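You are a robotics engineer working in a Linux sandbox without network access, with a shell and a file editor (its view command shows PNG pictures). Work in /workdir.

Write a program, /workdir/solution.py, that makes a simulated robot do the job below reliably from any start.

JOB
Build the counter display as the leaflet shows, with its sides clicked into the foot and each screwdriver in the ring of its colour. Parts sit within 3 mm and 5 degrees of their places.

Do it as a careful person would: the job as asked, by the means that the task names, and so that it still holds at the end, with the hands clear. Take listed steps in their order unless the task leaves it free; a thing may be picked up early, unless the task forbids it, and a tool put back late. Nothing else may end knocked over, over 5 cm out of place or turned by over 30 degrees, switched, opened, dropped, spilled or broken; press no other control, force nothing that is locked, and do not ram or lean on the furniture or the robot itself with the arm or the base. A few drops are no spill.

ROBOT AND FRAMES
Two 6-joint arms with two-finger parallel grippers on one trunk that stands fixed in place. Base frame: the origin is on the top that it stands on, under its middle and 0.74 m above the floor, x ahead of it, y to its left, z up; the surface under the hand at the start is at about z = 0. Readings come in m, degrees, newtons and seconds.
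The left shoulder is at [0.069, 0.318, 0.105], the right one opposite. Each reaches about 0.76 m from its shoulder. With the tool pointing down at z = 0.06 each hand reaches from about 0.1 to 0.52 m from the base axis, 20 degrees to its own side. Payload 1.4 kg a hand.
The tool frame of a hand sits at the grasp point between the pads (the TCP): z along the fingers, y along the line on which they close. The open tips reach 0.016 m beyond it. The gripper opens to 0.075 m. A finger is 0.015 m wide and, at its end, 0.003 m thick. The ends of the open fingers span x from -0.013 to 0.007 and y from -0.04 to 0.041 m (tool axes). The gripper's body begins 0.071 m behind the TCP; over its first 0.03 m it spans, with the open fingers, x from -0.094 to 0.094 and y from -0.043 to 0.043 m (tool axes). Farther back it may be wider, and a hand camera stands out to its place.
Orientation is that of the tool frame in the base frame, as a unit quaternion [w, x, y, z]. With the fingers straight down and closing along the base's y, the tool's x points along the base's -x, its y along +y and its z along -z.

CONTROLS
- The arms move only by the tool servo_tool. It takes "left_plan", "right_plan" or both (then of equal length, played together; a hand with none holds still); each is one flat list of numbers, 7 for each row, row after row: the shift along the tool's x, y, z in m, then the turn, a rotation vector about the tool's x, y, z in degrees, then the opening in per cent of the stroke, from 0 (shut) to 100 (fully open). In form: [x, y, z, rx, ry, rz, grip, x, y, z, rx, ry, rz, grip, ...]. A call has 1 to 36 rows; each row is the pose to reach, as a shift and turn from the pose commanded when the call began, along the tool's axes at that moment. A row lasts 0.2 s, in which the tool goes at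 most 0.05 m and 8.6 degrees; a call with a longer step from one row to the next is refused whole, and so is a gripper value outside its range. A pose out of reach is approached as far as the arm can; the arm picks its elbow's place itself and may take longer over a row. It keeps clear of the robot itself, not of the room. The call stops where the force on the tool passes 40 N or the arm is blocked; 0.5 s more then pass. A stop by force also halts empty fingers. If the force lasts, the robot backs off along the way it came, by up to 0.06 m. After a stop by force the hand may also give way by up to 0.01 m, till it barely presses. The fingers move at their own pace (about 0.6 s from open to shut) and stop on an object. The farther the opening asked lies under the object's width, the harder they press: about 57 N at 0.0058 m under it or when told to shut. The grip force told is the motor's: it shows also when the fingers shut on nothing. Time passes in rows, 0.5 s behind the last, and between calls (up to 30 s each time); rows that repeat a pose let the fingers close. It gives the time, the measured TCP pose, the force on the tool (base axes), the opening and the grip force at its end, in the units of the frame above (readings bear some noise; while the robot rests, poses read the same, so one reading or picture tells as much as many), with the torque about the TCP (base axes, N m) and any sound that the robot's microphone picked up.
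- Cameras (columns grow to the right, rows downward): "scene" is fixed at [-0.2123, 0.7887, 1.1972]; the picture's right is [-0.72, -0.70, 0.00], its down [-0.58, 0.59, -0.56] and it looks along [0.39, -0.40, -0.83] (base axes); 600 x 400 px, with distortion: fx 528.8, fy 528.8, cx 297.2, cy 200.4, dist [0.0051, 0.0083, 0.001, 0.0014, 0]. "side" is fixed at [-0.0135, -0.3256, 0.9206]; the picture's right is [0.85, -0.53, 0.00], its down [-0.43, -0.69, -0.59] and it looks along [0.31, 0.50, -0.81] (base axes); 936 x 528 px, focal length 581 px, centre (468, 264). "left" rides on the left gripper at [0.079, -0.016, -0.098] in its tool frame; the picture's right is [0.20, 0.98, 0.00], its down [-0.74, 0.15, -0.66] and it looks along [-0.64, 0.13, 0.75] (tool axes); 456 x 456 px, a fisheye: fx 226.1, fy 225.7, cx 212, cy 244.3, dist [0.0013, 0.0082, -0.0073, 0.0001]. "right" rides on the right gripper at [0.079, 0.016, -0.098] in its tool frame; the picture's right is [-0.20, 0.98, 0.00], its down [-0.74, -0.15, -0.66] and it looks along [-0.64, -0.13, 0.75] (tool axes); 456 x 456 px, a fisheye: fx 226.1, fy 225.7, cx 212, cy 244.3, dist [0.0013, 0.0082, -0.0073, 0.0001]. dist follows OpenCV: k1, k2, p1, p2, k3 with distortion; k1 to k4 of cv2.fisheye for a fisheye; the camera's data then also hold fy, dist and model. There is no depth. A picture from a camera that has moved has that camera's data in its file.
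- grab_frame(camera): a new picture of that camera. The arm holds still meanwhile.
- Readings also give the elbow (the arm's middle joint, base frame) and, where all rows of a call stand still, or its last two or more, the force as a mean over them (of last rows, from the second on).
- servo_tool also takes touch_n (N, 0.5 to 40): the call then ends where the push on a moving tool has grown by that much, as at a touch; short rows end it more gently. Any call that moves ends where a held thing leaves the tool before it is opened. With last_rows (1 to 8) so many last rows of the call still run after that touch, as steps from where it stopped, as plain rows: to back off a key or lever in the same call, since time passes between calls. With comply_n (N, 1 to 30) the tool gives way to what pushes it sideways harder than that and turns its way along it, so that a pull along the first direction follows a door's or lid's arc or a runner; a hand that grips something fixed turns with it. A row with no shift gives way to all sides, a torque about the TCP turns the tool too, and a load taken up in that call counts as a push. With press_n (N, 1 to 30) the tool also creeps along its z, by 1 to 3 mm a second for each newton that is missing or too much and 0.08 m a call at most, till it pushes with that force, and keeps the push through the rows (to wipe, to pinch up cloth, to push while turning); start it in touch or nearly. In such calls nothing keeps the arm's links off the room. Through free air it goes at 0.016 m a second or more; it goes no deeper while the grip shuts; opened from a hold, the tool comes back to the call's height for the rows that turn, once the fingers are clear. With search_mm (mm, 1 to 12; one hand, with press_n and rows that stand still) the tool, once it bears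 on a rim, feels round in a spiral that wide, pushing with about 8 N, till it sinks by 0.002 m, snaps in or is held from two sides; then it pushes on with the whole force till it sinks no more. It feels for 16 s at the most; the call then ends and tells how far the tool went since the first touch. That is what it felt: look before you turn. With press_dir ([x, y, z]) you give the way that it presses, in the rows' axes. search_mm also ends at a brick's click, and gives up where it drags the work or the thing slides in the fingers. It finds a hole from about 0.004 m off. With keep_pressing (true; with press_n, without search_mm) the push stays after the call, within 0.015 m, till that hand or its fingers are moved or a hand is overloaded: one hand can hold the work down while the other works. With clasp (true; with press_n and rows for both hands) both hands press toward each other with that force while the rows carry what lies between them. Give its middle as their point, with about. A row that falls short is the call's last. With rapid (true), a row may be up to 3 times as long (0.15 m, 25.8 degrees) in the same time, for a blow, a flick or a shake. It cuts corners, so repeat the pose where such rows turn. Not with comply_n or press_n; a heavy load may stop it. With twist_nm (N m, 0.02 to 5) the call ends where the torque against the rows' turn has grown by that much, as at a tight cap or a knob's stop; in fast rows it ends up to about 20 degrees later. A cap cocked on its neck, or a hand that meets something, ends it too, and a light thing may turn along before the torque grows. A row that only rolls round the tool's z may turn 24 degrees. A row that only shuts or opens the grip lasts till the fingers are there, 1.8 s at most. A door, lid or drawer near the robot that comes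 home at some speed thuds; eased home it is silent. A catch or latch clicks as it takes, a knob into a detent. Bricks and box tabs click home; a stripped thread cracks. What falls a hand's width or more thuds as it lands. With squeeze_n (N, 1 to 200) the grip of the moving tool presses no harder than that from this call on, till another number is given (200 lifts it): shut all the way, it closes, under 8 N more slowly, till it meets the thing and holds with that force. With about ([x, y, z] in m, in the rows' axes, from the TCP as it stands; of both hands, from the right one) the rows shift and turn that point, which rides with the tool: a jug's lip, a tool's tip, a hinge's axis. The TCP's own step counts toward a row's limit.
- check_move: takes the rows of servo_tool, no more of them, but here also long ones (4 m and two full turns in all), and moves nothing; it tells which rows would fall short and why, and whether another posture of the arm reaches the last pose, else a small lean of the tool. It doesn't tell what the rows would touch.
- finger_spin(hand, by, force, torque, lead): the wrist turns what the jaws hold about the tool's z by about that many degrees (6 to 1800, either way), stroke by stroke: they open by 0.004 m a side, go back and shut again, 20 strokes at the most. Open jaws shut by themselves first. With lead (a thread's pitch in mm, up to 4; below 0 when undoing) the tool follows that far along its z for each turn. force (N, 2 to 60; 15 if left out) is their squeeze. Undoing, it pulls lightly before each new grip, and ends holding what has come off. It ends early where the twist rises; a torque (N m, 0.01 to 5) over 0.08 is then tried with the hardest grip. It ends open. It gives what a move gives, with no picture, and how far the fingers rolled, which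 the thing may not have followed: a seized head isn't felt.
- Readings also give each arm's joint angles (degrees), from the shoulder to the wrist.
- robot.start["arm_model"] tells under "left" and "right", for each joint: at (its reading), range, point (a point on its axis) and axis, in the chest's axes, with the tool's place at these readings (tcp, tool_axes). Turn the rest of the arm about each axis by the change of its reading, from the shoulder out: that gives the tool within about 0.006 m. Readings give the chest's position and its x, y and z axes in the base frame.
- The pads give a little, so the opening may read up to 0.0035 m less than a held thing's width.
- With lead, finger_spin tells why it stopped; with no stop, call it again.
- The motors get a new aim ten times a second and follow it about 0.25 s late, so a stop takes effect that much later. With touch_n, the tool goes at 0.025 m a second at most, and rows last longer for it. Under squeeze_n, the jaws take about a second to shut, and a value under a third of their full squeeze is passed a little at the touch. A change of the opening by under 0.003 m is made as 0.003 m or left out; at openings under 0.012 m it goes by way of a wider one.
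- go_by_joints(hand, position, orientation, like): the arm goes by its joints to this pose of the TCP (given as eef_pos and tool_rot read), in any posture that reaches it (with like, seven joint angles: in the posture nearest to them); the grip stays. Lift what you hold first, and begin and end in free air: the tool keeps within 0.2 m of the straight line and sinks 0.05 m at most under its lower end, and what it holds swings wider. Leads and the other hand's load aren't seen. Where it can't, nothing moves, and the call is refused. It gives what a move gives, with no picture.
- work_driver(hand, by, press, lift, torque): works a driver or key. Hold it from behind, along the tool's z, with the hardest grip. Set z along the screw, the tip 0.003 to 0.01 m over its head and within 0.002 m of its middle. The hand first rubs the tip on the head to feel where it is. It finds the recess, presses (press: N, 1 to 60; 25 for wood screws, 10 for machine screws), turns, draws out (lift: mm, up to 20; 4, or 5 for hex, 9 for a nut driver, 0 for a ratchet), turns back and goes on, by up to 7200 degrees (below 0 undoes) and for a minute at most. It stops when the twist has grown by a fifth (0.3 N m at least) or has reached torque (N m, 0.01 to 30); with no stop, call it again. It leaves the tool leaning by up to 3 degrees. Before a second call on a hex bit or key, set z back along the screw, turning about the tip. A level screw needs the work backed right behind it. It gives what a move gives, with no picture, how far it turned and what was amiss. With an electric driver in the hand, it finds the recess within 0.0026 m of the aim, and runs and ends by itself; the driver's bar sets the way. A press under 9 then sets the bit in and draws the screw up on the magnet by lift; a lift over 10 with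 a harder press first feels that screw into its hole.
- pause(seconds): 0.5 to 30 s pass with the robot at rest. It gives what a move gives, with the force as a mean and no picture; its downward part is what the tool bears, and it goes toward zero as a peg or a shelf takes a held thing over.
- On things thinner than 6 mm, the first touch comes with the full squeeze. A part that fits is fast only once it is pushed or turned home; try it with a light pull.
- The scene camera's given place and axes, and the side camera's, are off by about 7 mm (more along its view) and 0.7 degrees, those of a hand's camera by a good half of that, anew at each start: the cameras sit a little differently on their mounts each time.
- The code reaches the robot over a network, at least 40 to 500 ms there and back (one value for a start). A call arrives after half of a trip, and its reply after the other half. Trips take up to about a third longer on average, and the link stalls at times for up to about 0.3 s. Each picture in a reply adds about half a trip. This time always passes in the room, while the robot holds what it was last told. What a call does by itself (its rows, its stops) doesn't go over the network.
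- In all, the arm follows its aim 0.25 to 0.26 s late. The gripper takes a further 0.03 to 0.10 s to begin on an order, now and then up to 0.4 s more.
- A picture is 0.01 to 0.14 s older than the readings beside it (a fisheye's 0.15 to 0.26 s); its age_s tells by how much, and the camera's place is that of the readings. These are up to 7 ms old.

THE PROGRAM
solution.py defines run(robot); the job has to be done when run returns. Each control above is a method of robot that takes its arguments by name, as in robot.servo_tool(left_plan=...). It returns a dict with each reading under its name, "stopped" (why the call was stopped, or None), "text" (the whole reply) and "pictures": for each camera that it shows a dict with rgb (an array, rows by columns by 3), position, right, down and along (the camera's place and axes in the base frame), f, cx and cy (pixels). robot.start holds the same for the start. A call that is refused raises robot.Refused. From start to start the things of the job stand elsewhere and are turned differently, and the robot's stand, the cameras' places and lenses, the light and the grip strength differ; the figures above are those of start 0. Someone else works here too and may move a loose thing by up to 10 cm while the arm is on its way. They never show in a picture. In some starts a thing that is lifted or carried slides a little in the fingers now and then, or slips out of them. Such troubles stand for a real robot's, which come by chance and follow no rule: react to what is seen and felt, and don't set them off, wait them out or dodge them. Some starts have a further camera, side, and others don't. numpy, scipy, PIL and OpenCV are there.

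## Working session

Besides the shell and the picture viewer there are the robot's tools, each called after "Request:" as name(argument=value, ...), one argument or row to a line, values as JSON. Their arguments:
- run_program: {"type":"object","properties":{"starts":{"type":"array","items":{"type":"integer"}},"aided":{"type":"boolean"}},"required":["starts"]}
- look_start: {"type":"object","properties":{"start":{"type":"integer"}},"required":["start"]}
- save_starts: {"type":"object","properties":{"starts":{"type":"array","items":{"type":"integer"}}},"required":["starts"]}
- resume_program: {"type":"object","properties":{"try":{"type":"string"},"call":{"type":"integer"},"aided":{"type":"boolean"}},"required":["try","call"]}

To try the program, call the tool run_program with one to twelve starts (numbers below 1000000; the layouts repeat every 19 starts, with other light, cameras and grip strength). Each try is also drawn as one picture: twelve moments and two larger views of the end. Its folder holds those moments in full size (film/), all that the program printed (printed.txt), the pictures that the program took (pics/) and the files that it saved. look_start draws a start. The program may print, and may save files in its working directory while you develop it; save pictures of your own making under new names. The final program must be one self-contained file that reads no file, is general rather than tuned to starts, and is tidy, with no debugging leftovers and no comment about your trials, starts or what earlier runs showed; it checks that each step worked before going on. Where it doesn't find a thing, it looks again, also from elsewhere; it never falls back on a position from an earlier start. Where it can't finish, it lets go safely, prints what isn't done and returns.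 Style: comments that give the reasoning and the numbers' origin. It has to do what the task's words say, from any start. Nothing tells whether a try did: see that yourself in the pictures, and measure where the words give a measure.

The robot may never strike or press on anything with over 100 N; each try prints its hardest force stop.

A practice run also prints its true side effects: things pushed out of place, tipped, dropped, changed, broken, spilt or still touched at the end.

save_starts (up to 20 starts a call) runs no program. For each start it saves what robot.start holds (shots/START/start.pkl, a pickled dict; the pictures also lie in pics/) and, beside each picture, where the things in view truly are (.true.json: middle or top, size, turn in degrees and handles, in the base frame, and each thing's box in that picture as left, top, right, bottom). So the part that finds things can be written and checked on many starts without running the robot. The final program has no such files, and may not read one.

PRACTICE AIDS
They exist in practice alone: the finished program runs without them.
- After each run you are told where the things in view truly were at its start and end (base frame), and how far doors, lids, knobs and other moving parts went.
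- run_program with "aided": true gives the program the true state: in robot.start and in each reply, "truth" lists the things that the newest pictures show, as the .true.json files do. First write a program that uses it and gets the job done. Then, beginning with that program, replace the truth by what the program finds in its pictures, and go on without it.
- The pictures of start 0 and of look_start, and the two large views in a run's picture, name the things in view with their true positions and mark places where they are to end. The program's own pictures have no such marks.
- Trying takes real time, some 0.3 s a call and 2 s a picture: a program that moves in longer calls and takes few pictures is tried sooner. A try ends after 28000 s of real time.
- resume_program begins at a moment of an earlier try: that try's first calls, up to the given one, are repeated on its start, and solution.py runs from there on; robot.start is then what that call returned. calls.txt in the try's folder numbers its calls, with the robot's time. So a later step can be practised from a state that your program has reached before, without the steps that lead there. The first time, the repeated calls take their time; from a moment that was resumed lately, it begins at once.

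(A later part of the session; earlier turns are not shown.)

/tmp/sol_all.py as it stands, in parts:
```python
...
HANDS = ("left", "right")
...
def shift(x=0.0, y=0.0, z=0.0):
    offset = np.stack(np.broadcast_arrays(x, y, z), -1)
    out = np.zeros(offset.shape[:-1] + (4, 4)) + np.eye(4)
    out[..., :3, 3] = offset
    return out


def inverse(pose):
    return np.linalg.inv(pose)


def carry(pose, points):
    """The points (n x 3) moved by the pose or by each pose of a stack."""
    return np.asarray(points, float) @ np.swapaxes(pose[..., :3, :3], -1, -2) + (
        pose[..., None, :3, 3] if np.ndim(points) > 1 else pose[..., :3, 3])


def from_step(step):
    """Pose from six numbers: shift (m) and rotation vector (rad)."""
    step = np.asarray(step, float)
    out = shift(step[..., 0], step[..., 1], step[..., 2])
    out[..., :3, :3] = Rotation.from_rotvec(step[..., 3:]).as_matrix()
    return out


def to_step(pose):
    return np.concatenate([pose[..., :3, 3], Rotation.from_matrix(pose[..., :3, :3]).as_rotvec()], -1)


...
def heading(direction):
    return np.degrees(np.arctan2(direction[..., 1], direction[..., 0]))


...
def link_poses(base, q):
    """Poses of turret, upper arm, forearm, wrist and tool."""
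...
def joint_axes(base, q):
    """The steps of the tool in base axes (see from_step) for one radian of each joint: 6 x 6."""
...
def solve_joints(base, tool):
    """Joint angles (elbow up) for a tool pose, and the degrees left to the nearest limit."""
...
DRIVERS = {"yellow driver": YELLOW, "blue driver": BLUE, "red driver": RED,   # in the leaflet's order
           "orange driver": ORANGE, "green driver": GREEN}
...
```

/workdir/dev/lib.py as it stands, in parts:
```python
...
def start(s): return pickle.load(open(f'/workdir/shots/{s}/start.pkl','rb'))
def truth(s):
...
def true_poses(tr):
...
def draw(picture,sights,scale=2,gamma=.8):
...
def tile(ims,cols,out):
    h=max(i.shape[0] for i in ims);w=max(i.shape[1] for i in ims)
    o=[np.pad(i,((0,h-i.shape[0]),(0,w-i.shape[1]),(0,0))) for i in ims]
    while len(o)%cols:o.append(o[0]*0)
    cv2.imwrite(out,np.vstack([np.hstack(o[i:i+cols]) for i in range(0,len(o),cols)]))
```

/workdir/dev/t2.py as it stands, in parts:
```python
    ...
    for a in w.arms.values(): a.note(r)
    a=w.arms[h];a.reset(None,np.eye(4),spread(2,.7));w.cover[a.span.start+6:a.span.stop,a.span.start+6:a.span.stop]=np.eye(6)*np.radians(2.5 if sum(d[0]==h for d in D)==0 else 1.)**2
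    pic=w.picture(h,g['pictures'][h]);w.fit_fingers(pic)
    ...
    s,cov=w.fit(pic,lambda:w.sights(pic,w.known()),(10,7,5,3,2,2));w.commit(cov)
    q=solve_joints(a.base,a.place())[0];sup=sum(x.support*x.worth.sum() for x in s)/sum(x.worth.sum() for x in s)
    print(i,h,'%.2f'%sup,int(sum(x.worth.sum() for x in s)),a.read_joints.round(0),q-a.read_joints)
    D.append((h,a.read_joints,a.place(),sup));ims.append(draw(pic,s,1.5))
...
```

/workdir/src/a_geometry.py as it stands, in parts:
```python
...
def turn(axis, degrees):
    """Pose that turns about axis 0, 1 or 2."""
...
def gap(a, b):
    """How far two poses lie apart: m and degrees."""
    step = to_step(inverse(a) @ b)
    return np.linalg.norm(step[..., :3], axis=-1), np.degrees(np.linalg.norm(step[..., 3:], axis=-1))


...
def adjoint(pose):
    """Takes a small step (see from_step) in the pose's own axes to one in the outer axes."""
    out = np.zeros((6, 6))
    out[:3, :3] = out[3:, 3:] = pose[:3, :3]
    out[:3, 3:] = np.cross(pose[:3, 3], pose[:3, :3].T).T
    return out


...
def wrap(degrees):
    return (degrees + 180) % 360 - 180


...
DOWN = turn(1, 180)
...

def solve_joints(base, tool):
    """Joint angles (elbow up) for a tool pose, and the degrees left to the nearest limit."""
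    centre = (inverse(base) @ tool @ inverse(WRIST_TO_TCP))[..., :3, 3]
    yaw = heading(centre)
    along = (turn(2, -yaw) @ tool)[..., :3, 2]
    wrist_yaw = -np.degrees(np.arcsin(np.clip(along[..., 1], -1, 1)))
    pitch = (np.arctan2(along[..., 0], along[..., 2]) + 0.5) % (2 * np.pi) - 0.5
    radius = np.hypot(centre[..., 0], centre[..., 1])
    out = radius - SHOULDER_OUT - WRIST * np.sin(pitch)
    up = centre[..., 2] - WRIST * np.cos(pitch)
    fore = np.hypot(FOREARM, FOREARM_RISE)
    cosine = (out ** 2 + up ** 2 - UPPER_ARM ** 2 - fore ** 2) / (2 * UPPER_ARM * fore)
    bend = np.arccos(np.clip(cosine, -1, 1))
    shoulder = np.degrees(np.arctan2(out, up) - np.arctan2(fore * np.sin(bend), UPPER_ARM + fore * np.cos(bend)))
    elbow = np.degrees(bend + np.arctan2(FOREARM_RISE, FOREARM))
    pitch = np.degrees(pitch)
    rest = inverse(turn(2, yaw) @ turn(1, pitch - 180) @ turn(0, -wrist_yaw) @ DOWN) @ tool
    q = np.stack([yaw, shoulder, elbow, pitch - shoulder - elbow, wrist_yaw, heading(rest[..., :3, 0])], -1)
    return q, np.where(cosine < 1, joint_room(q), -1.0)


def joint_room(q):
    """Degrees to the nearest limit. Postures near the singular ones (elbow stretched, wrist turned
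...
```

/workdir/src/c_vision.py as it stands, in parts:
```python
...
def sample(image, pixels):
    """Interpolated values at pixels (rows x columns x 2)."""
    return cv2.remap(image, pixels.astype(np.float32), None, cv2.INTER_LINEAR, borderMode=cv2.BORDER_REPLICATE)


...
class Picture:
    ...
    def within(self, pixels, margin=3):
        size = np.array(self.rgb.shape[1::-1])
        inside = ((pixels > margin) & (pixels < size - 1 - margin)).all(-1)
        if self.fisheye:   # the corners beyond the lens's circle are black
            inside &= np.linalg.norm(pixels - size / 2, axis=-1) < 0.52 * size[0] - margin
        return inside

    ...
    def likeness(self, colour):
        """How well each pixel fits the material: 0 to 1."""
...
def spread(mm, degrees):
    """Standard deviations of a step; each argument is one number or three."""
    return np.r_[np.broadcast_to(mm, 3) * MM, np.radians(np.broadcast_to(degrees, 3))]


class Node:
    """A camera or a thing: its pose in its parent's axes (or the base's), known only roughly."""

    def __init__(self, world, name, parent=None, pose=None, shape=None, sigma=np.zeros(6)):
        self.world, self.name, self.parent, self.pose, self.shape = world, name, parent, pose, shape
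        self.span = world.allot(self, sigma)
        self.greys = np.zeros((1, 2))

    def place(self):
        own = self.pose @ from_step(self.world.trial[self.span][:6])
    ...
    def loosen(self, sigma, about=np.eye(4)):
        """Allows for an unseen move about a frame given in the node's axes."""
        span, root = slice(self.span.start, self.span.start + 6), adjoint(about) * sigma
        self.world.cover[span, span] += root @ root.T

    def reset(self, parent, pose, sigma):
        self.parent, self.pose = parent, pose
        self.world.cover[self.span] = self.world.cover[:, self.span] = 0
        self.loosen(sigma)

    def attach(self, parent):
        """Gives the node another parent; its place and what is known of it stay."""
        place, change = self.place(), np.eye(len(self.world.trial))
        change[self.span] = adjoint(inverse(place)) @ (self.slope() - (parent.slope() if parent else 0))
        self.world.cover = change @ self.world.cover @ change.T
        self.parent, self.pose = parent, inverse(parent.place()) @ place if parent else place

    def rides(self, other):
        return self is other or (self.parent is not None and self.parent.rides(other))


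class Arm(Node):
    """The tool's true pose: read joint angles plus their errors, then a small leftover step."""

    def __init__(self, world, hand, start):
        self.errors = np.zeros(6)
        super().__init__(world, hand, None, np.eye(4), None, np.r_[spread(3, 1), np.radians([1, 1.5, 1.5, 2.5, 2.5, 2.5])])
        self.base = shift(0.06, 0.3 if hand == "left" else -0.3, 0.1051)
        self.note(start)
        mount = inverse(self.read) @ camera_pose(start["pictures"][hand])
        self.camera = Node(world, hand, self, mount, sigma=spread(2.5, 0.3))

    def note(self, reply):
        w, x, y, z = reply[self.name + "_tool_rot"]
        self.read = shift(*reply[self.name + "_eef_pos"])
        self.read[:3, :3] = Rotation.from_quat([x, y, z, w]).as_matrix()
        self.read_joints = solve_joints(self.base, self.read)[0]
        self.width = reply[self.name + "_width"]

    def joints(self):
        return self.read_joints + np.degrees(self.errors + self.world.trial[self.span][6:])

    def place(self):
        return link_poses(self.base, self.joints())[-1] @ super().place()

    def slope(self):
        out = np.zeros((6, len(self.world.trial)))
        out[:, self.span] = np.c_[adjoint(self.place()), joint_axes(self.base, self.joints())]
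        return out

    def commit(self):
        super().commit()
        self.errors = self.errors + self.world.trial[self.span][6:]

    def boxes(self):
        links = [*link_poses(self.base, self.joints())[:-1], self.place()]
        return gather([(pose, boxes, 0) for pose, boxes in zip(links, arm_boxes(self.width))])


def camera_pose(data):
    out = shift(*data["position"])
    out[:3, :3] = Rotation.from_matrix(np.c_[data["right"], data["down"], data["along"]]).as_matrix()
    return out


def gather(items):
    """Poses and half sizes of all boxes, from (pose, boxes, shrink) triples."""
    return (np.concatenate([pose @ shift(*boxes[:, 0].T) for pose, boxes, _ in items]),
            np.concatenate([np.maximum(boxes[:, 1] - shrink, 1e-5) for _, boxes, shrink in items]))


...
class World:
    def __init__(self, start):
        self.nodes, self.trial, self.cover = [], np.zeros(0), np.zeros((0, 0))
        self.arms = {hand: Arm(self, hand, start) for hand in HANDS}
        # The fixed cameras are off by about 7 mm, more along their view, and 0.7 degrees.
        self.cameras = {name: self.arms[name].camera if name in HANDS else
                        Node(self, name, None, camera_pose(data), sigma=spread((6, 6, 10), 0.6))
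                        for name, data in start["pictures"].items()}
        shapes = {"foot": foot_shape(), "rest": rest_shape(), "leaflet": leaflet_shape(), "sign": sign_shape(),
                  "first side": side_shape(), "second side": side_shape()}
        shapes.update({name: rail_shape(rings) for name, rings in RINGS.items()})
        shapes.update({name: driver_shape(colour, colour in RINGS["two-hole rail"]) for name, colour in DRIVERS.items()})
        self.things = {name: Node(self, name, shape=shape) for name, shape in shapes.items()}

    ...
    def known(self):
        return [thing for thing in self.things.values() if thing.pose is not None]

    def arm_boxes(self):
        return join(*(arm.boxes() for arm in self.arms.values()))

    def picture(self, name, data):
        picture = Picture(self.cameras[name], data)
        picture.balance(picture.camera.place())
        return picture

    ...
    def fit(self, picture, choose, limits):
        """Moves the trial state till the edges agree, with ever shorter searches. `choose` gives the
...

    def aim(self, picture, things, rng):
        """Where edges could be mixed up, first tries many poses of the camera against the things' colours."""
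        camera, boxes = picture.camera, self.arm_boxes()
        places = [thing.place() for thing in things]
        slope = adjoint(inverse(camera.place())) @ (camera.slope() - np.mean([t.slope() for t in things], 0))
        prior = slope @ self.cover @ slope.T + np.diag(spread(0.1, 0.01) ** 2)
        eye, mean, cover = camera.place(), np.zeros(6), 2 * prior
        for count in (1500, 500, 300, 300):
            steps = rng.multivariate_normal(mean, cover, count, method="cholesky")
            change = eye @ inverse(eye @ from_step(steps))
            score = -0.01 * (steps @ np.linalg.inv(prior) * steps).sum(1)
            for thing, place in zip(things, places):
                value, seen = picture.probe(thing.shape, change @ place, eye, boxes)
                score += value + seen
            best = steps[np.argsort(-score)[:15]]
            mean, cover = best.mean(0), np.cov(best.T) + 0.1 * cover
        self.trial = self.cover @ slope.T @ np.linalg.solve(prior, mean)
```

View /workdir/v/a.png

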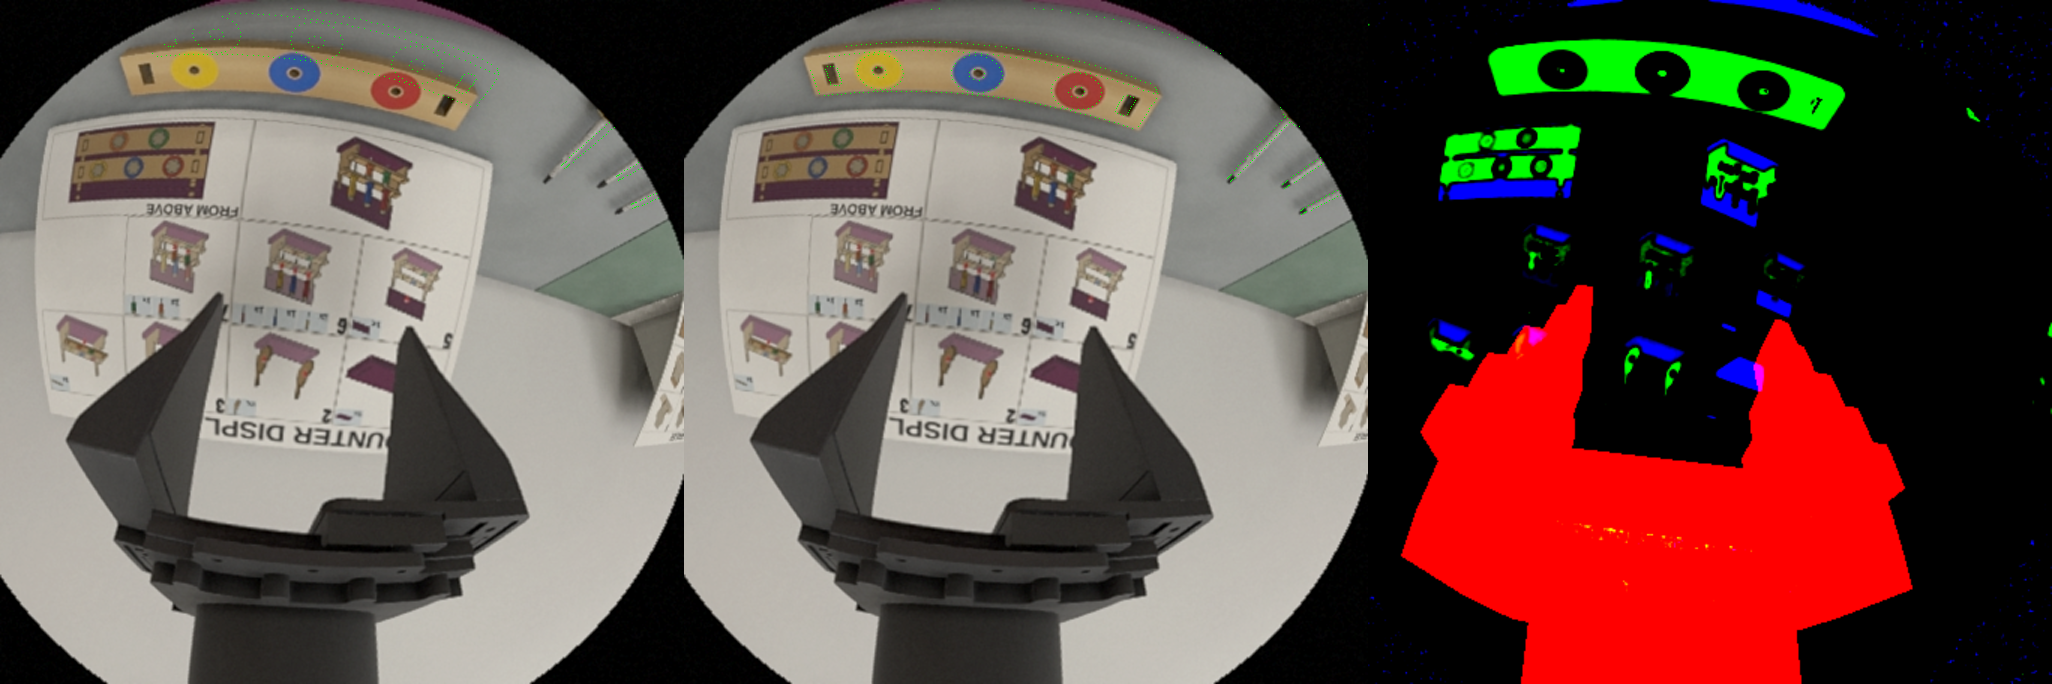

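```bash
cd /workdir; python3 - <<'E'
s=open('src/c_vision.py').read()
s=s.replace('''        mount = inverse(self.read) @ camera_pose(start["pictures"][hand])
        self.camera = Node(world, hand, self, mount, sigma=spread(2.5, 0.3))

    def note(self, reply):
        w, x, y, z = reply[self.name + "_tool_rot"]
        self.read = shift(*reply[self.name + "_eef_pos"])
        self.read[:3, :3] = Rotation.from_quat([x, y, z, w]).as_matrix()
        self.read_joints = solve_joints(self.base, self.read)[0]
        self.width = reply[self.name + "_width"]
''','''        self.told_mount = inverse(self.read) @ camera_pose(start["pictures"][hand])
        self.camera = Node(world, hand, self, self.told_mount, sigma=spread(2.5, 0.3))

    def note(self, reply):
        w, x, y, z = reply[self.name + "_tool_rot"]
        read = shift(*reply[self.name + "_eef_pos"])
        read[:3, :3] = Rotation.from_quat([x, y, z, w]).as_matrix()
        self.width = reply[self.name + "_width"]
        self.follow(read)

    def follow(self, read):
        self.read, self.read_joints = read, solve_joints(self.base, read)[0]
''')
s=s.replace('''        picture = Picture(self.cameras[name], data)
''','''        if name in self.arms:
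            self.arms[name].follow(camera_pose(data) @ inverse(self.arms[name].told_mount))
        picture = Picture(self.cameras[name], data)
''')
open('src/c_vision.py','w').write(s)
s=open('dev/t2.py').read()
s=s.replace("np.eye(6)*np.radians(2.5 if sum(d[0]==h for d in D)==0 else 1.)**2","np.diag(np.radians(np.array([1,1.5,1.5,2.5,2.5,2.5])*(1 if sum(d[0]==h and d[3]>.7 for d in D)==0 else .5))**2)")
s=s.replace("/sum(x.worth.sum() for x in s)\n","/max(1,sum(x.worth.sum() for x in s))\n")
open('dev/t2.py','w').write(s)
E
python3 dev/t2.py 12; python3 dev/t2.py 0 | tail -3
cat > dev/t4.py <<'E'
from lib import *
# told mount consistency
for h in HANDS:
    M=[]
    for s in range(38):
        st=start(s);M.append(World(st).arms[h].told_mount)
    d=to_step(inverse(M[0])@np.array(M))*[1e3,1e3,1e3,57,57,57];print(d.mean(0),d.std(0));print((M[0]@from_step(d.mean(0)/[1e3,1e3,1e3,57,57,57])).round(5).tolist())
log=pickle.load(open('runs/004_start0/log.pkl','rb'))[0];w=World(start(0))
for r,g in log[::3]:
    h=list(g['pictures'])[0];a=w.arms[h];a.note(r);print(h,a.read_joints.round(),to_step(inverse(a.read)@camera_pose(g['pictures'][h])@inverse(a.told_mount))*[1e3,1e3,1e3,57,57,57])
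E
python3 dev/t4.py
```

```text
0 left 0.92 339 [-5. -3. 95. 44. -4. -4.] [-1.15  3.73 -3.2   4.03 -2.21  1.07]
1 left 0.00 0 [-20.  16.  81.  29. -16. -12.] [-0.8   2.48 -1.2   2.2  -1.58  1.27]
2 left 0.00 0 [-4. 11. 89. 26. -4. -3.] [-0.81  2.45 -1.15  2.17 -1.6   1.26]
3 left 0.00 0 [12. 12. 87. 26. 10.  7.] [-0.77  3.02 -0.63  3.53 -1.96  0.99]
4 left 0.98 222 [ 12.  12. 101.  24.   9.   9.] [-2.33  5.11 -4.61  5.94 -3.08 -0.25]
5 left 0.98 299 [ -5.  10. 103.  22.  -3.  -3.] [-1.31  5.81 -5.16  6.04 -2.64  0.98]
6 left 0.97 317 [-21.  15.  96.  26. -15. -15.] [-0.2   6.18 -6.1   6.66 -2.23  2.09]
7 left 0.84 736 [-6.  2. 95. 72. -2. -5.] [-1.14  6.15 -5.64  6.55 -2.25  0.21]
8 left 0.91 614 [12. 14. 99. 67. -0. 12.] [-2.64  5.52 -6.14  7.27 -1.74 -1.28]
9 left 0.84 776 [-22.  17.  95.  67.   0. -22.] [ 0.24  6.43 -7.4   7.72 -2.28  1.72]
10 left 0.91 665 [ 0. 38. 64. 77. -0. -0.] [ -1.18   7.72 -10.04  10.03  -2.08   0.03]
11 left 0.94 551 [32. 30. 72. 78. -1. 12.] [-2.82  5.26 -8.47  8.64 -1.16 -1.73]
12 left 0.40 635 [-25. -29. 118.  51.  33.  32.] [-2.48  4.31 -2.62  5.74 -4.94  0.42]
13 left 0.83 606 [-36. -28. 127.  46.  21.  27.] [ 2.75  6.78 -2.18  3.81 -1.09  3.99]
14 left 0.86 642 [-44. -20.  96.  66.  10.  13.] [ 2.95  4.76 -1.37  4.71 -0.74  4.16]
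15 right 0.80 587 [ 35. -31. 121.  40. -28. -22.] [ 0.98 -0.63  0.07  0.06  1.91 -0.34]
16 right 0.66 344 [ 23. -32. 126.  50. -31. -37.] [ 0.84 -0.75  0.14 -0.19  1.33 -0.41]
17 right 0.85 623 [ 48. -11.  93.  48.  -2.  -2.] [ 1.21 -0.31  0.27 -0.12  2.04 -0.44]
[ 0.95  5.91  1.88  0.1  -0.03 -0.15]
[-1.23 -6.31 -2.62  0.37  0.2  -0.09]
39 right 0.94 387 [ 55.  25.  39.  80. -30. -50.] [-0.2  -0.35  0.9  -0.66 -1.94 -3.87]
[-4.92 -0.09 -1.79 -0.13  0.29  0.24]
[-0.03  2.66  4.66 -0.26  0.36  0.14]
[-0.06 -0.18 -0.43  0.08  0.05  0.07] [0.62 0.56 0.5  0.07 0.05 0.06]
[[0.20276, -0.73857, -0.64297, 0.07848], [0.97923, 0.15294, 0.13312, -0.01631], [1e-05, -0.6566, 0.75424, -0.09734], [0.0, 0.0, 0.0, 1.0]]
[0.18 0.75 0.25 0.06 0.07 0.03] [0.7  0.65 0.55 0.08 0.06 0.05]
[[-0.203, -0.73861, -0.64284, 0.0787], [0.97918, -0.15286, -0.13358, 0.01635], [0.0004, -0.65657, 0.75427, -0.09845], [0.0, 0.0, 0.0, 1.0]]
left [-13.   4.  87.  64.  34.  53.] [ 0.85  0.34 -0.69 -0.02  0.02 -0.05]
left [13. -3. 83. 82. 16. 31.] [ 0.52  0.62 -0.1  -0.07  0.08 -0.01]
left [ 11. -17. 110.  62.  12.  54.] [ 0.64  0.91 -0.47  0.02  0.04  0.  ]
left [-17. -11. 117.  70.  -5. -38.] [ 0.25  0.08  0.02 -0.01  0.21  0.  ]
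left [ -5.  -2. 112.  73.   4. -61.] [-0.02 -0.02 -0.12  0.01  0.16  0.04]
left [15. -4. 93. 67. 29. 31.] [ 0.51  0.56 -0.15 -0.04  0.08 -0.05]
left [-0. 10. 81. 83. 33. 67.] [ 1.18  0.57 -0.45 -0.09 -0.04 -0.08]
left [  7.  -6. 121.  50.  44.  47.] [ 1.27  0.74 -0.85  0.01  0.04  0.01]
left [ 7.  7. 86. 81.  1. -8.] [ 0.03  0.36 -0.22 -0.08  0.1  -0.  ]
right [ 40.  20.  57.  80. -38.  36.] [ 0.01  0.21 -0.07 -0.03  0.07 -0.01]
right [  42.   20.   55.   72.  -21. -102.] [-1.71  0.59 -0.33 -0.19  0.12 -0.07]
right [ 47.  17.  57.  72.   9. -77.] [-1.24  0.99 -0.25 -0.18  0.08 -0.04]
right [49. 12. 58. 66.  5. 23.] [-0.4   0.49 -0.33 -0.11  0.02 -0.09]
right [ 54.  24.  40.  80. -30. -50.] [-1.31  0.84  0.13 -0.08  0.07  0.03]
```

```bash
cd /workdir; cat > dev/t5.py <<'E'
from lib import *
from scipy.optimize import least_squares
def load(base,q):
    L=link_poses(base,q);A=joint_axes(base,q);tau=np.zeros(6)
    for k,(T,m,c) in enumerate([(L[1],1.3,[0,0,.13]),(L[2],1.0,[.12,0,.05]),(L[3],.4,[.03,0,-.06]),(L[4],.75,[-.035,0,-.11])]):
        p=carry(T,np.array(c));v=A[:3]+np.cross(A[3:].T,p).T;t=-9.81*m*v[2]
        t[[2,3,4,6][k]:]=0;tau+=t
    return tau
for s0 in (0,12):
  D=pickle.load(open(f'v/armerr{s0}.pkl','rb'))
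  for h in HANDS:
    d=[x for x in D if x[0]==h and x[3]>.75]
    if len(d)<8: continue
    base=shift(0.06,.3 if h=='left' else -.3,.1051);Q=np.array([x[1] for x in d]);T=np.array([x[2] for x in d]);tau=np.array([load(base,q) for q in Q])
    R=link_poses(base,Q)[-1]
    E=to_step(inverse(R)@T)*[1e3,1e3,1e3,57.3,57.3,57.3]
    Ew=np.c_[np.einsum('nij,nj->ni',R[:,:3,:3],E[:,:3]),np.einsum('nij,nj->ni',R[:,:3,:3],E[:,3:])]
    print('==',s0,h,len(d),'tool',E.mean(0),E.std(0),'\n  world',Ew.mean(0),Ew.std(0))
    if s0==12: print(np.c_[Q.round(),Ew])
    for name,use in [('joint',[1,0,0,0]),('tool',[0,1,0,0]),('j+t',[1,1,0,0]),('j+b',[1,0,1,0]),('j+sag',[1,0,0,1]),('j+t+b',[1,1,1,0]),('j+t+sag',[1,1,0,1]),('all',[1,1,1,1])]:
        S=np.r_[np.ones(6)*3*use[0],spread(4,2)*use[1],spread(5,1)*use[2],np.array([0,.5,.5,2,2,2])*use[3]]
        def f(z):
            x=z*S;M=link_poses(base@from_step(x[12:18]),Q+x[:6]+x[18:]*tau)[-1]@from_step(x[6:12])
            return np.r_[(to_step(inverse(M)@T)/spread(.5,.1)).ravel(),z]
        o=least_squares(f,np.zeros(24));x=o.x*S;r=o.fun[:-24].reshape(-1,6)*[.5,.5,.5,.1,.1,.1]
        print(name.ljust(8),'rms',np.sqrt((r**2).mean(0)),'|',*[p for p,u in zip((x[:6],x[6:12]*[1e3,1e3,1e3,57,57,57],x[12:18]*[1e3,1e3,1e3,57,57,57],x[18:]),use) if u])
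E
python3 dev/t5.py
```

```text
== 0 left 26 tool [-1.11 -0.6  -2.75 -0.29 -0.91  1.75] [1.87 0.95 1.48 0.81 0.45 0.35] 
  world [-1.17 -1.24  3.03  0.48 -1.61 -1.32] [1.02 1.31 0.96 0.43 0.41 0.18]
joint    rms [1.02 0.8  1.67 0.19 0.18 0.11] | [-0.45 -1.33  0.73 -0.81 -0.28  1.1 ]
tool     rms [1.87 0.93 1.49 0.81 0.45 0.36] | [-1.11 -0.6  -2.75 -0.28 -0.9   1.74]
j+t      rms [0.98 0.7  1.64 0.16 0.16 0.11] | [-0.46 -1.26  0.92 -0.94 -0.22  0.8 ] [-0.57  0.19 -1.07 -0.14 -0.16  0.32]
j+b      rms [0.74 0.68 0.5  0.13 0.13 0.1 ] | [ 0.06  0.23 -0.35 -0.68  0.13  1.49] [-4.92 -1.29 -0.8   0.29 -0.6   0.01]
j+sag    rms [1.   0.9  0.95 0.18 0.16 0.11] | [-0.46 -2.07  0.29 -0.95 -0.31  1.09] [-0.    0.16  0.11  0.41 -0.44  1.67]
j+t+b    rms [0.41 0.6  0.42 0.11 0.12 0.09] | [ 0.19  0.18 -0.36 -0.64  0.03  1.18] [-1.29  0.24 -0.9   0.09 -0.14  0.48] [-5.57 -2.35 -1.68  0.23 -0.46  0.02]
j+t+sag  rms [0.88 0.85 0.91 0.13 0.15 0.1 ] | [-0.48 -2.04  1.3  -1.08 -0.19  0.83] [-0.76  0.52 -0.52 -0.17 -0.18  0.26] [ 0.    0.16 -0.1   0.76  0.55  1.82]
all      rms [0.42 0.57 0.33 0.09 0.08 0.08] | [ 0.12 -0.16 -1.12 -0.76  0.01  1.16] [-1.04  0.27  0.53  0.04 -0.18  0.46] [-5.01 -2.05 -0.14  0.15 -0.57  0.01] [0.   0.07 0.21 0.36 0.91 0.92]
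== 0 right 14 tool [-1.22 -0.28  0.46 -0.81 -0.9  -3.92] [3.9  1.94 1.5  0.73 1.25 0.13] 
  world [-2.13  2.61  0.26  0.01 -1.34  3.9 ] [1.7  2.18 1.97 1.24 0.51 0.29]
joint    rms [1.1  0.84 1.14 0.21 0.18 0.14] | [-0.13 -0.24  0.5  -0.38 -1.97 -3.99]
tool     rms [3.84 2.03 1.53 0.75 1.23 0.13] | [-1.22 -0.28  0.46 -0.8  -0.9  -3.9 ]
j+t      rms [0.78 0.79 0.99 0.15 0.15 0.13] | [-0.07  0.1   0.28 -0.34 -1.97 -2.85] [ 0.51 -0.73 -1.79  0.23 -0.18 -1.12]
j+b      rms [0.8  0.61 0.69 0.17 0.16 0.13] | [-0.74  0.41  0.06 -0.74 -2.83 -4.11] [-3.68 -2.89  1.91 -0.5  -0.37 -0.08]
j+sag    rms [0.93 0.86 0.64 0.18 0.13 0.15] | [-0.12 -0.79 -0.14 -1.08 -2.   -3.97] [-0.    0.09  0.15  0.91  1.06  0.8 ]
j+t+b    rms [0.58 0.55 0.67 0.09 0.1  0.13] | [-0.63  0.35  0.03 -0.61 -2.85 -2.93] [ 0.41 -1.25 -1.32  0.19 -0.17 -1.06] [-2.46 -2.44  1.52 -0.62 -0.38 -0.07]
j+t+sag  rms [0.71 0.76 0.62 0.1  0.11 0.12] | [-0.08 -0.48 -0.53 -0.8  -2.01 -2.86] [ 0.66 -0.81 -0.52  0.21 -0.15 -1.11] [-0.    0.09  0.15  0.85  0.79  1.2 ]
all      rms [0.57 0.57 0.37 0.07 0.09 0.1 ] | [-0.51  0.12 -0.68 -0.54 -2.68 -2.93] [ 0.61 -1.18 -0.29  0.18 -0.14 -1.07] [-1.19 -0.92  0.26 -0.13 -0.57 -0.06] [0.   0.06 0.15 0.44 0.95 1.39]
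== 12 left 11 tool [ 8.78  0.69  7.32 -1.58  6.44  1.46] [8.07 9.81 7.84 1.6  1.02 1.27] 
  world [  2.66   0.52 -11.     3.13   5.73  -0.69] [ 4.81  9.26 10.81  2.52  1.26  0.6 ]
[[ -5.    -3.    95.    44.    -4.    -4.     1.05  -0.73 -11.89   2.82   4.38  -0.43]
 [ 12.    12.   101.    24.     9.     9.     0.73  -9.92 -22.32   0.89   6.76  -0.13]
 [ -5.    10.   103.    22.    -3.    -3.     0.87  -2.07 -22.97   3.27   6.49  -0.3 ]
 [-21.    15.    96.    26.   -15.   -15.     3.42   5.33 -21.99   5.46   5.7   -0.3 ]
 [ -6.     2.    95.    72.    -2.    -5.    -1.41   1.28  -2.88   3.04   6.76  -1.08]
 [ 12.    14.    99.    67.    -0.    12.    -0.55  -9.46   2.34   0.51   6.85  -1.45]
 [-22.    17.    95.    67.     0.   -22.     3.3    8.56  -0.26   4.56   5.47  -1.58]
 [  0.    38.    64.    77.    -0.    -0.    -5.75  -1.93  -5.57   2.13   7.71  -1.32]
 [ 32.    30.    72.    78.    -1.    12.     5.83 -14.7    6.45  -1.71   5.26  -1.14]
 [-36.   -28.   127.    46.    21.    27.    10.3   14.28 -20.8    6.3    4.15   0.09]
 [-44.   -20.    96.    66.    10.    13.    11.48  15.07 -21.12   7.13   3.47  -0.  ]]
joint    rms [6.63 9.18 7.   0.34 0.92 0.45] | [-1.05  5.11 -4.65  6.09 -2.39  0.59]
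tool     rms [7.43 9.64 8.65 1.66 1.02 1.19] | [ 8.77  0.69  7.31 -1.57  6.41  1.46]
j+t      rms [5.8  9.06 7.2  0.38 0.96 0.47] | [-1.24  4.55 -3.33  5.21 -3.81  0.01] [-3.17 -2.1  -2.08  1.46  0.14  0.41]
j+b      rms [2.53 1.85 3.37 0.2  0.77 0.23] | [-0.48  0.6   0.18  6.39 -1.36  0.79] [26.22 -3.26 -5.07  0.87 -0.62 -0.05]
j+sag    rms [6.23 8.37 4.56 0.5  1.01 0.44] | [-0.98  7.21 -8.62  6.61 -2.22  0.7 ] [ 0.   -0.34  0.84 -1.02 12.19  0.65]
j+t+b    rms [2.46 1.61 3.22 0.21 0.76 0.21] | [-0.45  1.29 -0.54  6.65 -1.62  0.63] [ 1.62  0.54 -3.22  0.32 -0.26  0.18] [26.21 -4.59 -7.29  0.91 -0.67 -0.05]
j+t+sag  rms [6.03 8.15 4.76 0.49 0.99 0.39] | [-0.72  6.96 -7.87  6.95 -2.45  0.37] [-7.02 -2.   -2.55  0.26 -1.06  0.54] [ 0.   -0.34  0.93 -1.44 15.64  0.62]
all      rms [2.44 1.5  2.66 0.25 0.67 0.27] | [-0.48 -0.37  1.87  6.48 -1.89  0.56] [ 0.36  0.97 -3.54  1.   -0.5   0.06] [27.86 -5.59 -6.59  1.39 -0.62 -0.05] [-0.    0.2  -0.36  0.08  2.92 -0.16]
```

```bash
cd /workdir
cat > dev/t6.py <<'E'
from lib import *
mine=('display','rail','screwdriver','rest')
for s in range(19):
    tr=truth(s)+[t for t in truth(s+19)];P=true_poses(truth(s));P.update({k:v for k,v in true_poses(truth(s+19)).items() if k not in P})
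    f=P['foot'][:2,3];o=[];seen=set();low=[]
    for t in tr:
        if any(m in t['name'] for m in mine): continue
        key=(t['name'],round(t['centre'][1],1))
        if key in seen: continue
        seen.add(key)
        if t['foot_top_z'][1]>.062 and t['centre'][2]>0: o.append('%s %s top%.2f yaw%d'%(t['name'][:12],t['centre'][:2],t['foot_top_z'][1],t['yaw']))
        elif t['centre'][2]>0: low.append(t['centre'][1])
    low=np.array(low);ys=[P[n][1,3] for n in DRIVERS if n in P]
    print(s,'foot',f,'%.0f'%heading(P['foot'][:3,0]),'rest %.2f'%P['rest'][1,3],'drv max %.2f'%max(ys),'low L %.2f R %.2f'%(low[low>f[1]].min(initial=9),low[low<f[1]].max(initial=-9)),o)
E
python3 dev/t6.py
```

```text
0 foot [0.33 0.16] 11 rest -0.12 drv max 0.49 low L 0.71 R -0.27 []Traceback (most recent call last):
  File "/workdir/dev/t6.py", line 14, in <module>
    print(s,'foot',f,'%.0f'%heading(P['foot'][:3,0]),'rest %.2f'%P['rest'][1,3],'drv max %.2f'%max(ys),'low L %.2f R %.2f'%(low[low>f[1]].min(initial=9),low[low<f[1]].max(initial=-9)),o)
                                                                 ~^^^^^^^^
KeyError: 'rest'
```

```bash
cd /workdir; cat >> dev/lib.py <<'E'
def truth(s):
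    out=[]
    for k in (s%19,s%19+19):
        for f in sorted(glob.glob(f'/workdir/shots/{k}/pics/*.true.json')):
            for t in json.load(open(f))['things']:
                if not any(o['name']==t['name'] and np.abs(np.subtract(o['centre'],t['centre'])).max()<.03 for o in out): out.append(t)
    return out
E
sed -i "s/P\['rest'\]\[1,3\]/P.get('rest',np.eye(4))[1,3]/; s/tr=truth(s)+.*/tr=truth(s);P=true_poses(tr)/; s/,o)$/,o,len(P))/" dev/t6.py; python3 dev/t6.py; python3 -c "
import sys;sys.path.insert(0,'dev')
from lib import *
print([(t['name'],t['centre'],t['foot_top_z']) for t in truth(1)])
print([t for t in json.load(open(glob.glob('start0/pics/*side.json')[0])).items()][:20])
"; ls start0 start0/pics runs/003_start12 | head -40
```

```text
0 foot [0.33 0.16] 11 rest -0.12 drv max 0.49 low L 0.71 R -0.27 [] 12
1 foot [0.33 0.37] -6 rest 0.00 drv max 0.69 low L 9.00 R -0.16 ['ratchet mode [0.325, -0.42] top0.07 yaw-90'] 11
2 foot [0.28 0.29] 95 rest 0.00 drv max 0.68 low L 9.00 R -0.16 ['ratchet mode [0.325, -0.42] top0.07 yaw-90'] 11
3 foot [0.35 0.16] -5 rest 0.00 drv max 0.51 low L 0.71 R -0.27 [] 11
4 foot [0.34 0.36] 5 rest 0.00 drv max 0.70 low L 9.00 R -0.16 ['ratchet mode [0.325, -0.42] top0.07 yaw-90', 'model leafle [0.624, -0.42] top0.27 yaw-90'] 11
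5 foot [0.34 0.18] -3 rest -0.12 drv max 0.50 low L 9.00 R -0.27 [] 12
6 foot [0.36 0.34] 1 rest 0.00 drv max 0.71 low L 9.00 R -0.16 ['ratchet mode [0.325, -0.42] top0.07 yaw-90'] 11
7 foot [ 0.31 -0.06] 5 rest -0.32 drv max 0.29 low L 0.51 R -0.47 [] 12
8 foot [0.32 0.36] 7 rest 0.00 drv max 0.70 low L 9.00 R -0.16 ['ratchet mode [0.325, -0.42] top0.07 yaw-90'] 11
9 foot [ 0.31 -0.05] 8 rest -0.33 drv max 0.29 low L 0.51 R -0.47 [] 12
10 foot [0.29 0.17] 0 rest -0.14 drv max 0.50 low L 0.71 R -0.27 [] 12
11 foot [ 0.32 -0.05] 18 rest -0.32 drv max 0.31 low L 0.51 R -0.47 [] 12
12 foot [0.34 0.27] 8 rest 0.00 drv max 0.59 low L 9.00 R -0.17 [] 11
13 foot [0.33 0.25] 0 rest 0.00 drv max 0.58 low L 0.81 R -0.17 [] 11
14 foot [0.35 0.12] -2 rest -0.18 drv max 0.45 low L 9.00 R -0.32 [] 12
15 foot [0.33 0.26] -5 rest 0.00 drv max 0.61 low L 0.81 R -0.17 [] 11
16 foot [0.35 0.34] -4 rest 0.00 drv max 0.67 low L 9.00 R -0.16 ['ratchet mode [0.325, -0.42] top0.07 yaw-90'] 11
17 foot [0.35 0.09] 2 rest 0.00 drv max 0.41 low L 9.00 R -0.37 [] 11
18 foot [ 0.34 -0.04] -179 rest -0.32 drv max 0.30 low L 0.51 R -0.47 [] 12
[('display foot', [0.326, 0.371, 0.013], [0.0, 0.026]), ('display sign', [0.284, 0.012, 0.06], [0.005, 0.115]), ('green stubby screwdriver', [0.209, 0.505, 0.013], [0.0, 0.025]), ('orange stubby screwdriver', [0.229, 0.685, 0.013], [0.0, 0.025]), ('two-hole rail', [0.132, 0.547, 0.007], [0.0, 0.014]), ('red screwdriver', [0.369, 0.609, 0.013], [0.0, 0.025]), ('blue screwdriver', [0.395, 0.694, 0.013], [0.0, 0.025]), ('yellow screwdriver', [0.378, 0.544, 0.013], [0.0, 0.025]), ('three-hole rail', [0.458, 0.354, 0.007], [0.0, 0.014]), ('stepped display side', [0.261, 0.156, 0.101], [0.006, 0.195]), ('stepped display side', [0.253, 0.086, 0.101], [0.006, 0.195]), ('clear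 model cover', [0.425, -0.17, 0.012], [0.0, 0.023]), ('wide bronze bush', [0.27, -0.25, 0.005], [0.0, 0.01]), ('ratchet model base', [0.325, -0.42, 0.037], [0.0, 0.073]), ('toothed ratchet wheel', [0.275, -0.16, 0.025], [0.0, 0.05]), ('display leaflet', [0.612, 0.378, 0.133], [0.0, 0.265])]
[('position', [-0.0135, -0.3256, 0.9206]), ('right', [0.8473, -0.5312, 0.0]), ('down', [-0.4299, -0.6858, -0.5873]), ('along', [0.3119, 0.4976, -0.8094]), ('f', 581.3), ('cx', 468.0), ('cy', 264.0), ('age_s', 0.046)]
runs/003_start12:
calls.txt
film
film.png
log.pkl
pics
printed.txt
solution.py

start0:
pics

start0/pics:
000_left.json
000_left.png
000_right.json
000_right.png
000_scene.json
000_scene.png
000_side.json
000_side.png
```

```bash
cd /workdir; python3 - <<'E'
s=open('src/c_vision.py').read()
a=s.index('class Arm(Node):');b=s.index('def camera_pose')
s=s[:a]+'''class Arm(Node):
    """The tool's true pose. Behind a small leftover step (the node's own pose), the unknowns are
    each joint's zero error, each joint's sag per N m, and a step of the whole arm."""

    def __init__(self, world, hand, start):
        sigma = np.r_[SLOP, np.radians([1, 1, 1, 3, 3, 3]), np.radians([0, 0.1, 0.2, 0.6, 0.6, 0.6]), spread(5, 0.5)]
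        super().__init__(world, hand, None, np.eye(4), None, sigma)
        self.errors = np.r_[np.zeros(6), np.radians([0, 0.05, 0.15, 0.4, 0.6, 0.6]), np.zeros(6)]
        self.base = shift(0.06, 0.3 if hand == "left" else -0.3, 0.1051)
        # Pointing down, the tips are off by millimetres though the angles are off by degrees: the
        # arm's step largely undoes the zero errors there.
        usual = self.base @ shift(0.3, 0, -0.05) @ DOWN
        axes, tie = joint_axes(self.base, solve_joints(self.base, usual)[0]), np.eye(len(sigma))
        tie[18:21, 6:12] = -(axes[:3] + np.cross(axes[3:].T, usual[:3, 3]).T)
        world.cover[self.span, self.span] = (tie * sigma) @ (tie * sigma).T
        self.read_joints = None
        self.note(start)
        self.told_mount = inverse(self.read) @ camera_pose(start["pictures"][hand])
        self.camera = Node(world, hand, self, self.told_mount, sigma=spread(3, 0.3))

    def note(self, reply):
        w, x, y, z = reply[self.name + "_tool_rot"]
        read = shift(*reply[self.name + "_eef_pos"])
        read[:3, :3] = Rotation.from_quat([x, y, z, w]).as_matrix()
        self.width = reply[self.name + "_width"]
        self.follow(read)

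    def follow(self, read):
        """Takes a new reading. The farther the joints went, the less of the leftover step stays."""
        joints = solve_joints(self.base, read)[0]
        if self.read_joints is not None:
            self.slacken(np.exp(-np.linalg.norm(joints - self.read_joints) / 40))
        self.read, self.read_joints = read, joints

    def slacken(self, keep):
        own = slice(self.span.start, self.span.start + 6)
        self.pose = from_step(keep * to_step(self.pose))
        self.world.cover[own] *= keep
        self.world.cover[:, own] *= keep
        self.loosen(SLOP * np.sqrt(1 - keep ** 2))

    def truth(self, read_joints):
        """The arm's true base and joint angles for read ones."""
        zero, sag, step = (self.errors + self.world.trial[self.span][6:]).reshape(3, 6)
        return self.base @ from_step(step), read_joints + np.degrees(zero + sag * weight_torques(read_joints))

    def links(self, read_joints):
        *links, tool = link_poses(*self.truth(read_joints))
        return [*links, tool @ super().place()]

    def place(self):
        return self.links(self.read_joints)[-1]

    def solve(self, tool):
        """The joint readings at which the tool truly has this pose, and their room to the limits."""
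        true, room = solve_joints(self.truth(self.read_joints)[0], tool @ inverse(self.pose))
        read = true
        for _ in range(2):
            read = read + true - self.truth(read)[1]
        return read, np.minimum(room, joint_room(read))

    def slope(self):
        base, joints = self.truth(self.read_joints)
        axes, out = joint_axes(base, joints), np.zeros((6, len(self.world.trial)))
        out[:, self.span] = np.c_[adjoint(self.place()), axes, axes * weight_torques(self.read_joints), adjoint(base)]
        return out

    def commit(self):
        super().commit()
        self.errors = self.errors + self.world.trial[self.span][6:]

    def boxes(self):
        return gather([(pose, boxes, 0) for pose, boxes in zip(self.links(self.read_joints), arm_boxes(self.width))])


'''+s[b:]
s=s.replace('''class Node:
''','''SLOP = spread(1.2, 0.3)   # how far a hand lies from where the model of its arm's errors puts it


class Node:
''')
s=s.replace('''    def __init__(self, start):
        self.nodes, self.trial, self.cover = [], np.zeros(0), np.zeros((0, 0))
''','''    def __init__(self, start):
        self.nodes, self.trial, self.cover = [], np.zeros(0), np.zeros((0, 0))
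        self.rng = np.random.default_rng(0)
''')
s=s.replace("def aim(self, picture, things, rng):","def aim(self, picture, things):").replace("steps = rng.mult","steps = self.rng.mult")
s+='''
    def guess(self, picture, shape, stance, low, high):
        """Where on the table, between two corners, the picture's colours fit a shape that rests in
        this stance. Gives the best few poses with their scores."""
        eye, boxes, rng = picture.camera.place(), self.arm_boxes(), self.rng
        inner = shape.probes[shape.probes[:, 4] > 0]
        places = []
        for probe in rng.choice(inner, 12):
            point = carry(stance, probe[:3])
            spots = np.c_[rng.uniform(np.subtract(low, 0.1), np.add(high, 0.1), (30000, 2)), np.full(30000, point[2])]
            pixels = picture.pixels(carry(inverse(eye), spots))
            spots = spots[picture.within(pixels) & (sample(picture.likeness(int(probe[3])), pixels[None])[0] > 0.5)]
            if len(spots):
                yaws = rng.uniform(-180, 180, 900)
                places.append(np.c_[(rng.choice(spots, 900) - carry(turn(2, yaws), point))[:, :2], yaws])
        if not places:
            return []

        def poses(rows):
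            return shift(rows[:, 0], rows[:, 1]) @ turn(2, rows[:, 2]) @ stance

        def score(rows):
            value, seen = picture.probe(shape, poses(rows), eye, boxes)
            return np.where(((rows[:, :2] > low) & (rows[:, :2] < high)).all(1), value / (seen + 0.25), -1)

        places = np.vstack(places)
        scores, starts = score(places), []
        for _ in range(12):
            starts.append(places[scores.argmax()])
            apart = places - starts[-1]
            scores[(np.hypot(*apart[:, :2].T) < 0.025) & (np.abs(wrap(apart[:, 2])) < 20)] = -2
        best = np.array(starts)
        for scale in (1, 0.6, 0.35, 0.2):
            tries = best[:, None] + rng.normal(size=(len(best), 100, 3)) * np.multiply([0.009, 0.009, 6], scale)
            order = np.argsort(-score(tries.reshape(-1, 3)).reshape(len(best), -1), 1)[:, :5, None]
            best = np.take_along_axis(tries, order, 1).mean(1)
        scores, found = score(best), []
        for k in np.argsort(-scores):
            if scores[k] > max(0.25, 0.75 * scores.max()) and all(
                    np.hypot(*(best[k] - best[j])[:2]) > 0.008 or abs(wrap(best[k, 2] - best[j, 2])) > 8 for j in found):
                found.append(k)
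        return [(poses(best[[k]])[0], scores[k]) for k in found[:4]]

    def find(self, picture, thing, low, high):
        """Looks for a thing that rests on the table or in the rest. It counts as found where its
        colours fit and most of its edges are there."""
        camera, kept = picture.camera, (thing.parent, thing.pose, self.cover.copy())
        best = None
        for stance, sigma in thing.shape.stances:
            for pose, score in self.guess(picture, thing.shape, stance, low, high):
                if any(other is not thing and other.shape.kind == thing.shape.kind
                       and gap(other.place(), pose)[0] < 0.03 for other in self.known()):
                    continue
                # The guess shares the camera's error, which may be far more than its own.
                thing.reset(camera, inverse(camera.place()) @ pose, np.zeros(6))
                thing.loosen(spread((4, 4, 10), (3, 3, 4)), inverse(stance))
                thing.attach(None)
                thing.settle(stance, sigma)
                sights, cover = self.fit(picture, lambda: self.sights(picture, [thing]), (8, 6, 4, 3, 2, 2))
                if sights and sights[0].support > 0.62 and (best is None or score + sights[0].support > best[0]):
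                    best = (score + sights[0].support, thing.pose, self.trial, cover)
                self.trial, (thing.parent, thing.pose, self.cover) = np.zeros(len(self.trial)), (*kept[:2], kept[2].copy())
        if best:
            thing.parent, thing.pose, self.trial = None, *best[1:3]
            self.commit(best[3])
        return best[0] if best else 0
'''
s=s.replace('''    def rides(self, other):''','''    def settle(self, stance, sigma):
        """Takes it as measured that the thing rests in this stance: at that height and level."""
        world, frame = self.world, self.place() @ inverse(stance)
        level = shift(*frame[:2, 3]) @ turn(2, heading(frame[:3, 0]))
        rows = (adjoint(inverse(level)) @ self.slope())[2:5] / sigma[2:5, None]
        gain = np.linalg.solve(rows @ world.cover @ rows.T + np.eye(3), rows @ world.cover).T
        world.trial = -gain @ (to_step(inverse(level) @ frame) / sigma)[2:5]
        world.cover = world.cover - gain @ rows @ world.cover

    def rides(self, other):''')
open('src/c_vision.py','w').write(s)

s=open('src/a_geometry.py').read()
s=s.replace('''def solve_joints(base, tool):''','''def weight_torques(q):
    """Rough torques (N m) of the arm's own weight on its joints; only their trend matters."""
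    shoulder, fore, pitch = np.radians(np.moveaxis(np.cumsum(q[..., 1:4], -1), -1, 0))
    yaw, roll = np.radians(q[..., 4]), np.radians(q[..., 5])
    on_pitch = np.sin(pitch) * (0.8 + 0.45 * np.cos(yaw))
    on_elbow = on_pitch + 4.0 * np.sin(fore) - 1.1 * np.cos(fore)
    return np.stack([0 * yaw, on_elbow + 7.2 * np.sin(shoulder), on_elbow, on_pitch, 0.45 * np.cos(pitch) * np.sin(yaw),
                     -0.07 * np.sin(pitch) * np.sin(roll)], -1)


def solve_joints(base, tool):''')
open('src/a_geometry.py','w').write(s)
E
grep -n "self.trial\|world.trial" src/c_vision.py
```

```text
174:        own = self.pose @ from_step(self.world.trial[self.span][:6])
179:        out = self.parent.slope() if self.parent else np.zeros((6, len(self.world.trial)))
185:            self.pose = self.pose @ from_step(self.world.trial[self.span][:6])
199:        place, change = self.place(), np.eye(len(self.world.trial))
210:        world.trial = -gain @ (to_step(inverse(level) @ frame) / sigma)[2:5]
260:        zero, sag, step = (self.errors + self.world.trial[self.span][6:]).reshape(3, 6)
280:        axes, out = joint_axes(base, joints), np.zeros((6, len(self.world.trial)))
286:        self.errors = self.errors + self.world.trial[self.span][6:]
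368:        self.nodes, self.trial, self.cover = [], np.zeros(0), np.zeros((0, 0))
382:        span = slice(len(self.trial), len(self.trial) + len(sigma))
384:        self.trial = np.zeros(span.stop)
405:        self.trial, self.cover = np.zeros(len(self.trial)), (cover + cover.T) / 2
430:                self.trial = gain @ (np.concatenate(misses) + rows @ self.trial)
458:        self.trial = self.cover @ slope.T @ np.linalg.solve(prior, mean)
519:                    best = (score + sights[0].support, thing.pose, self.trial, cover)
520:                self.trial, (thing.parent, thing.pose, self.cover) = np.zeros(len(self.trial)), (*kept[:2], kept[2].copy())
522:            thing.parent, thing.pose, self.trial = None, *best[1:3]
```

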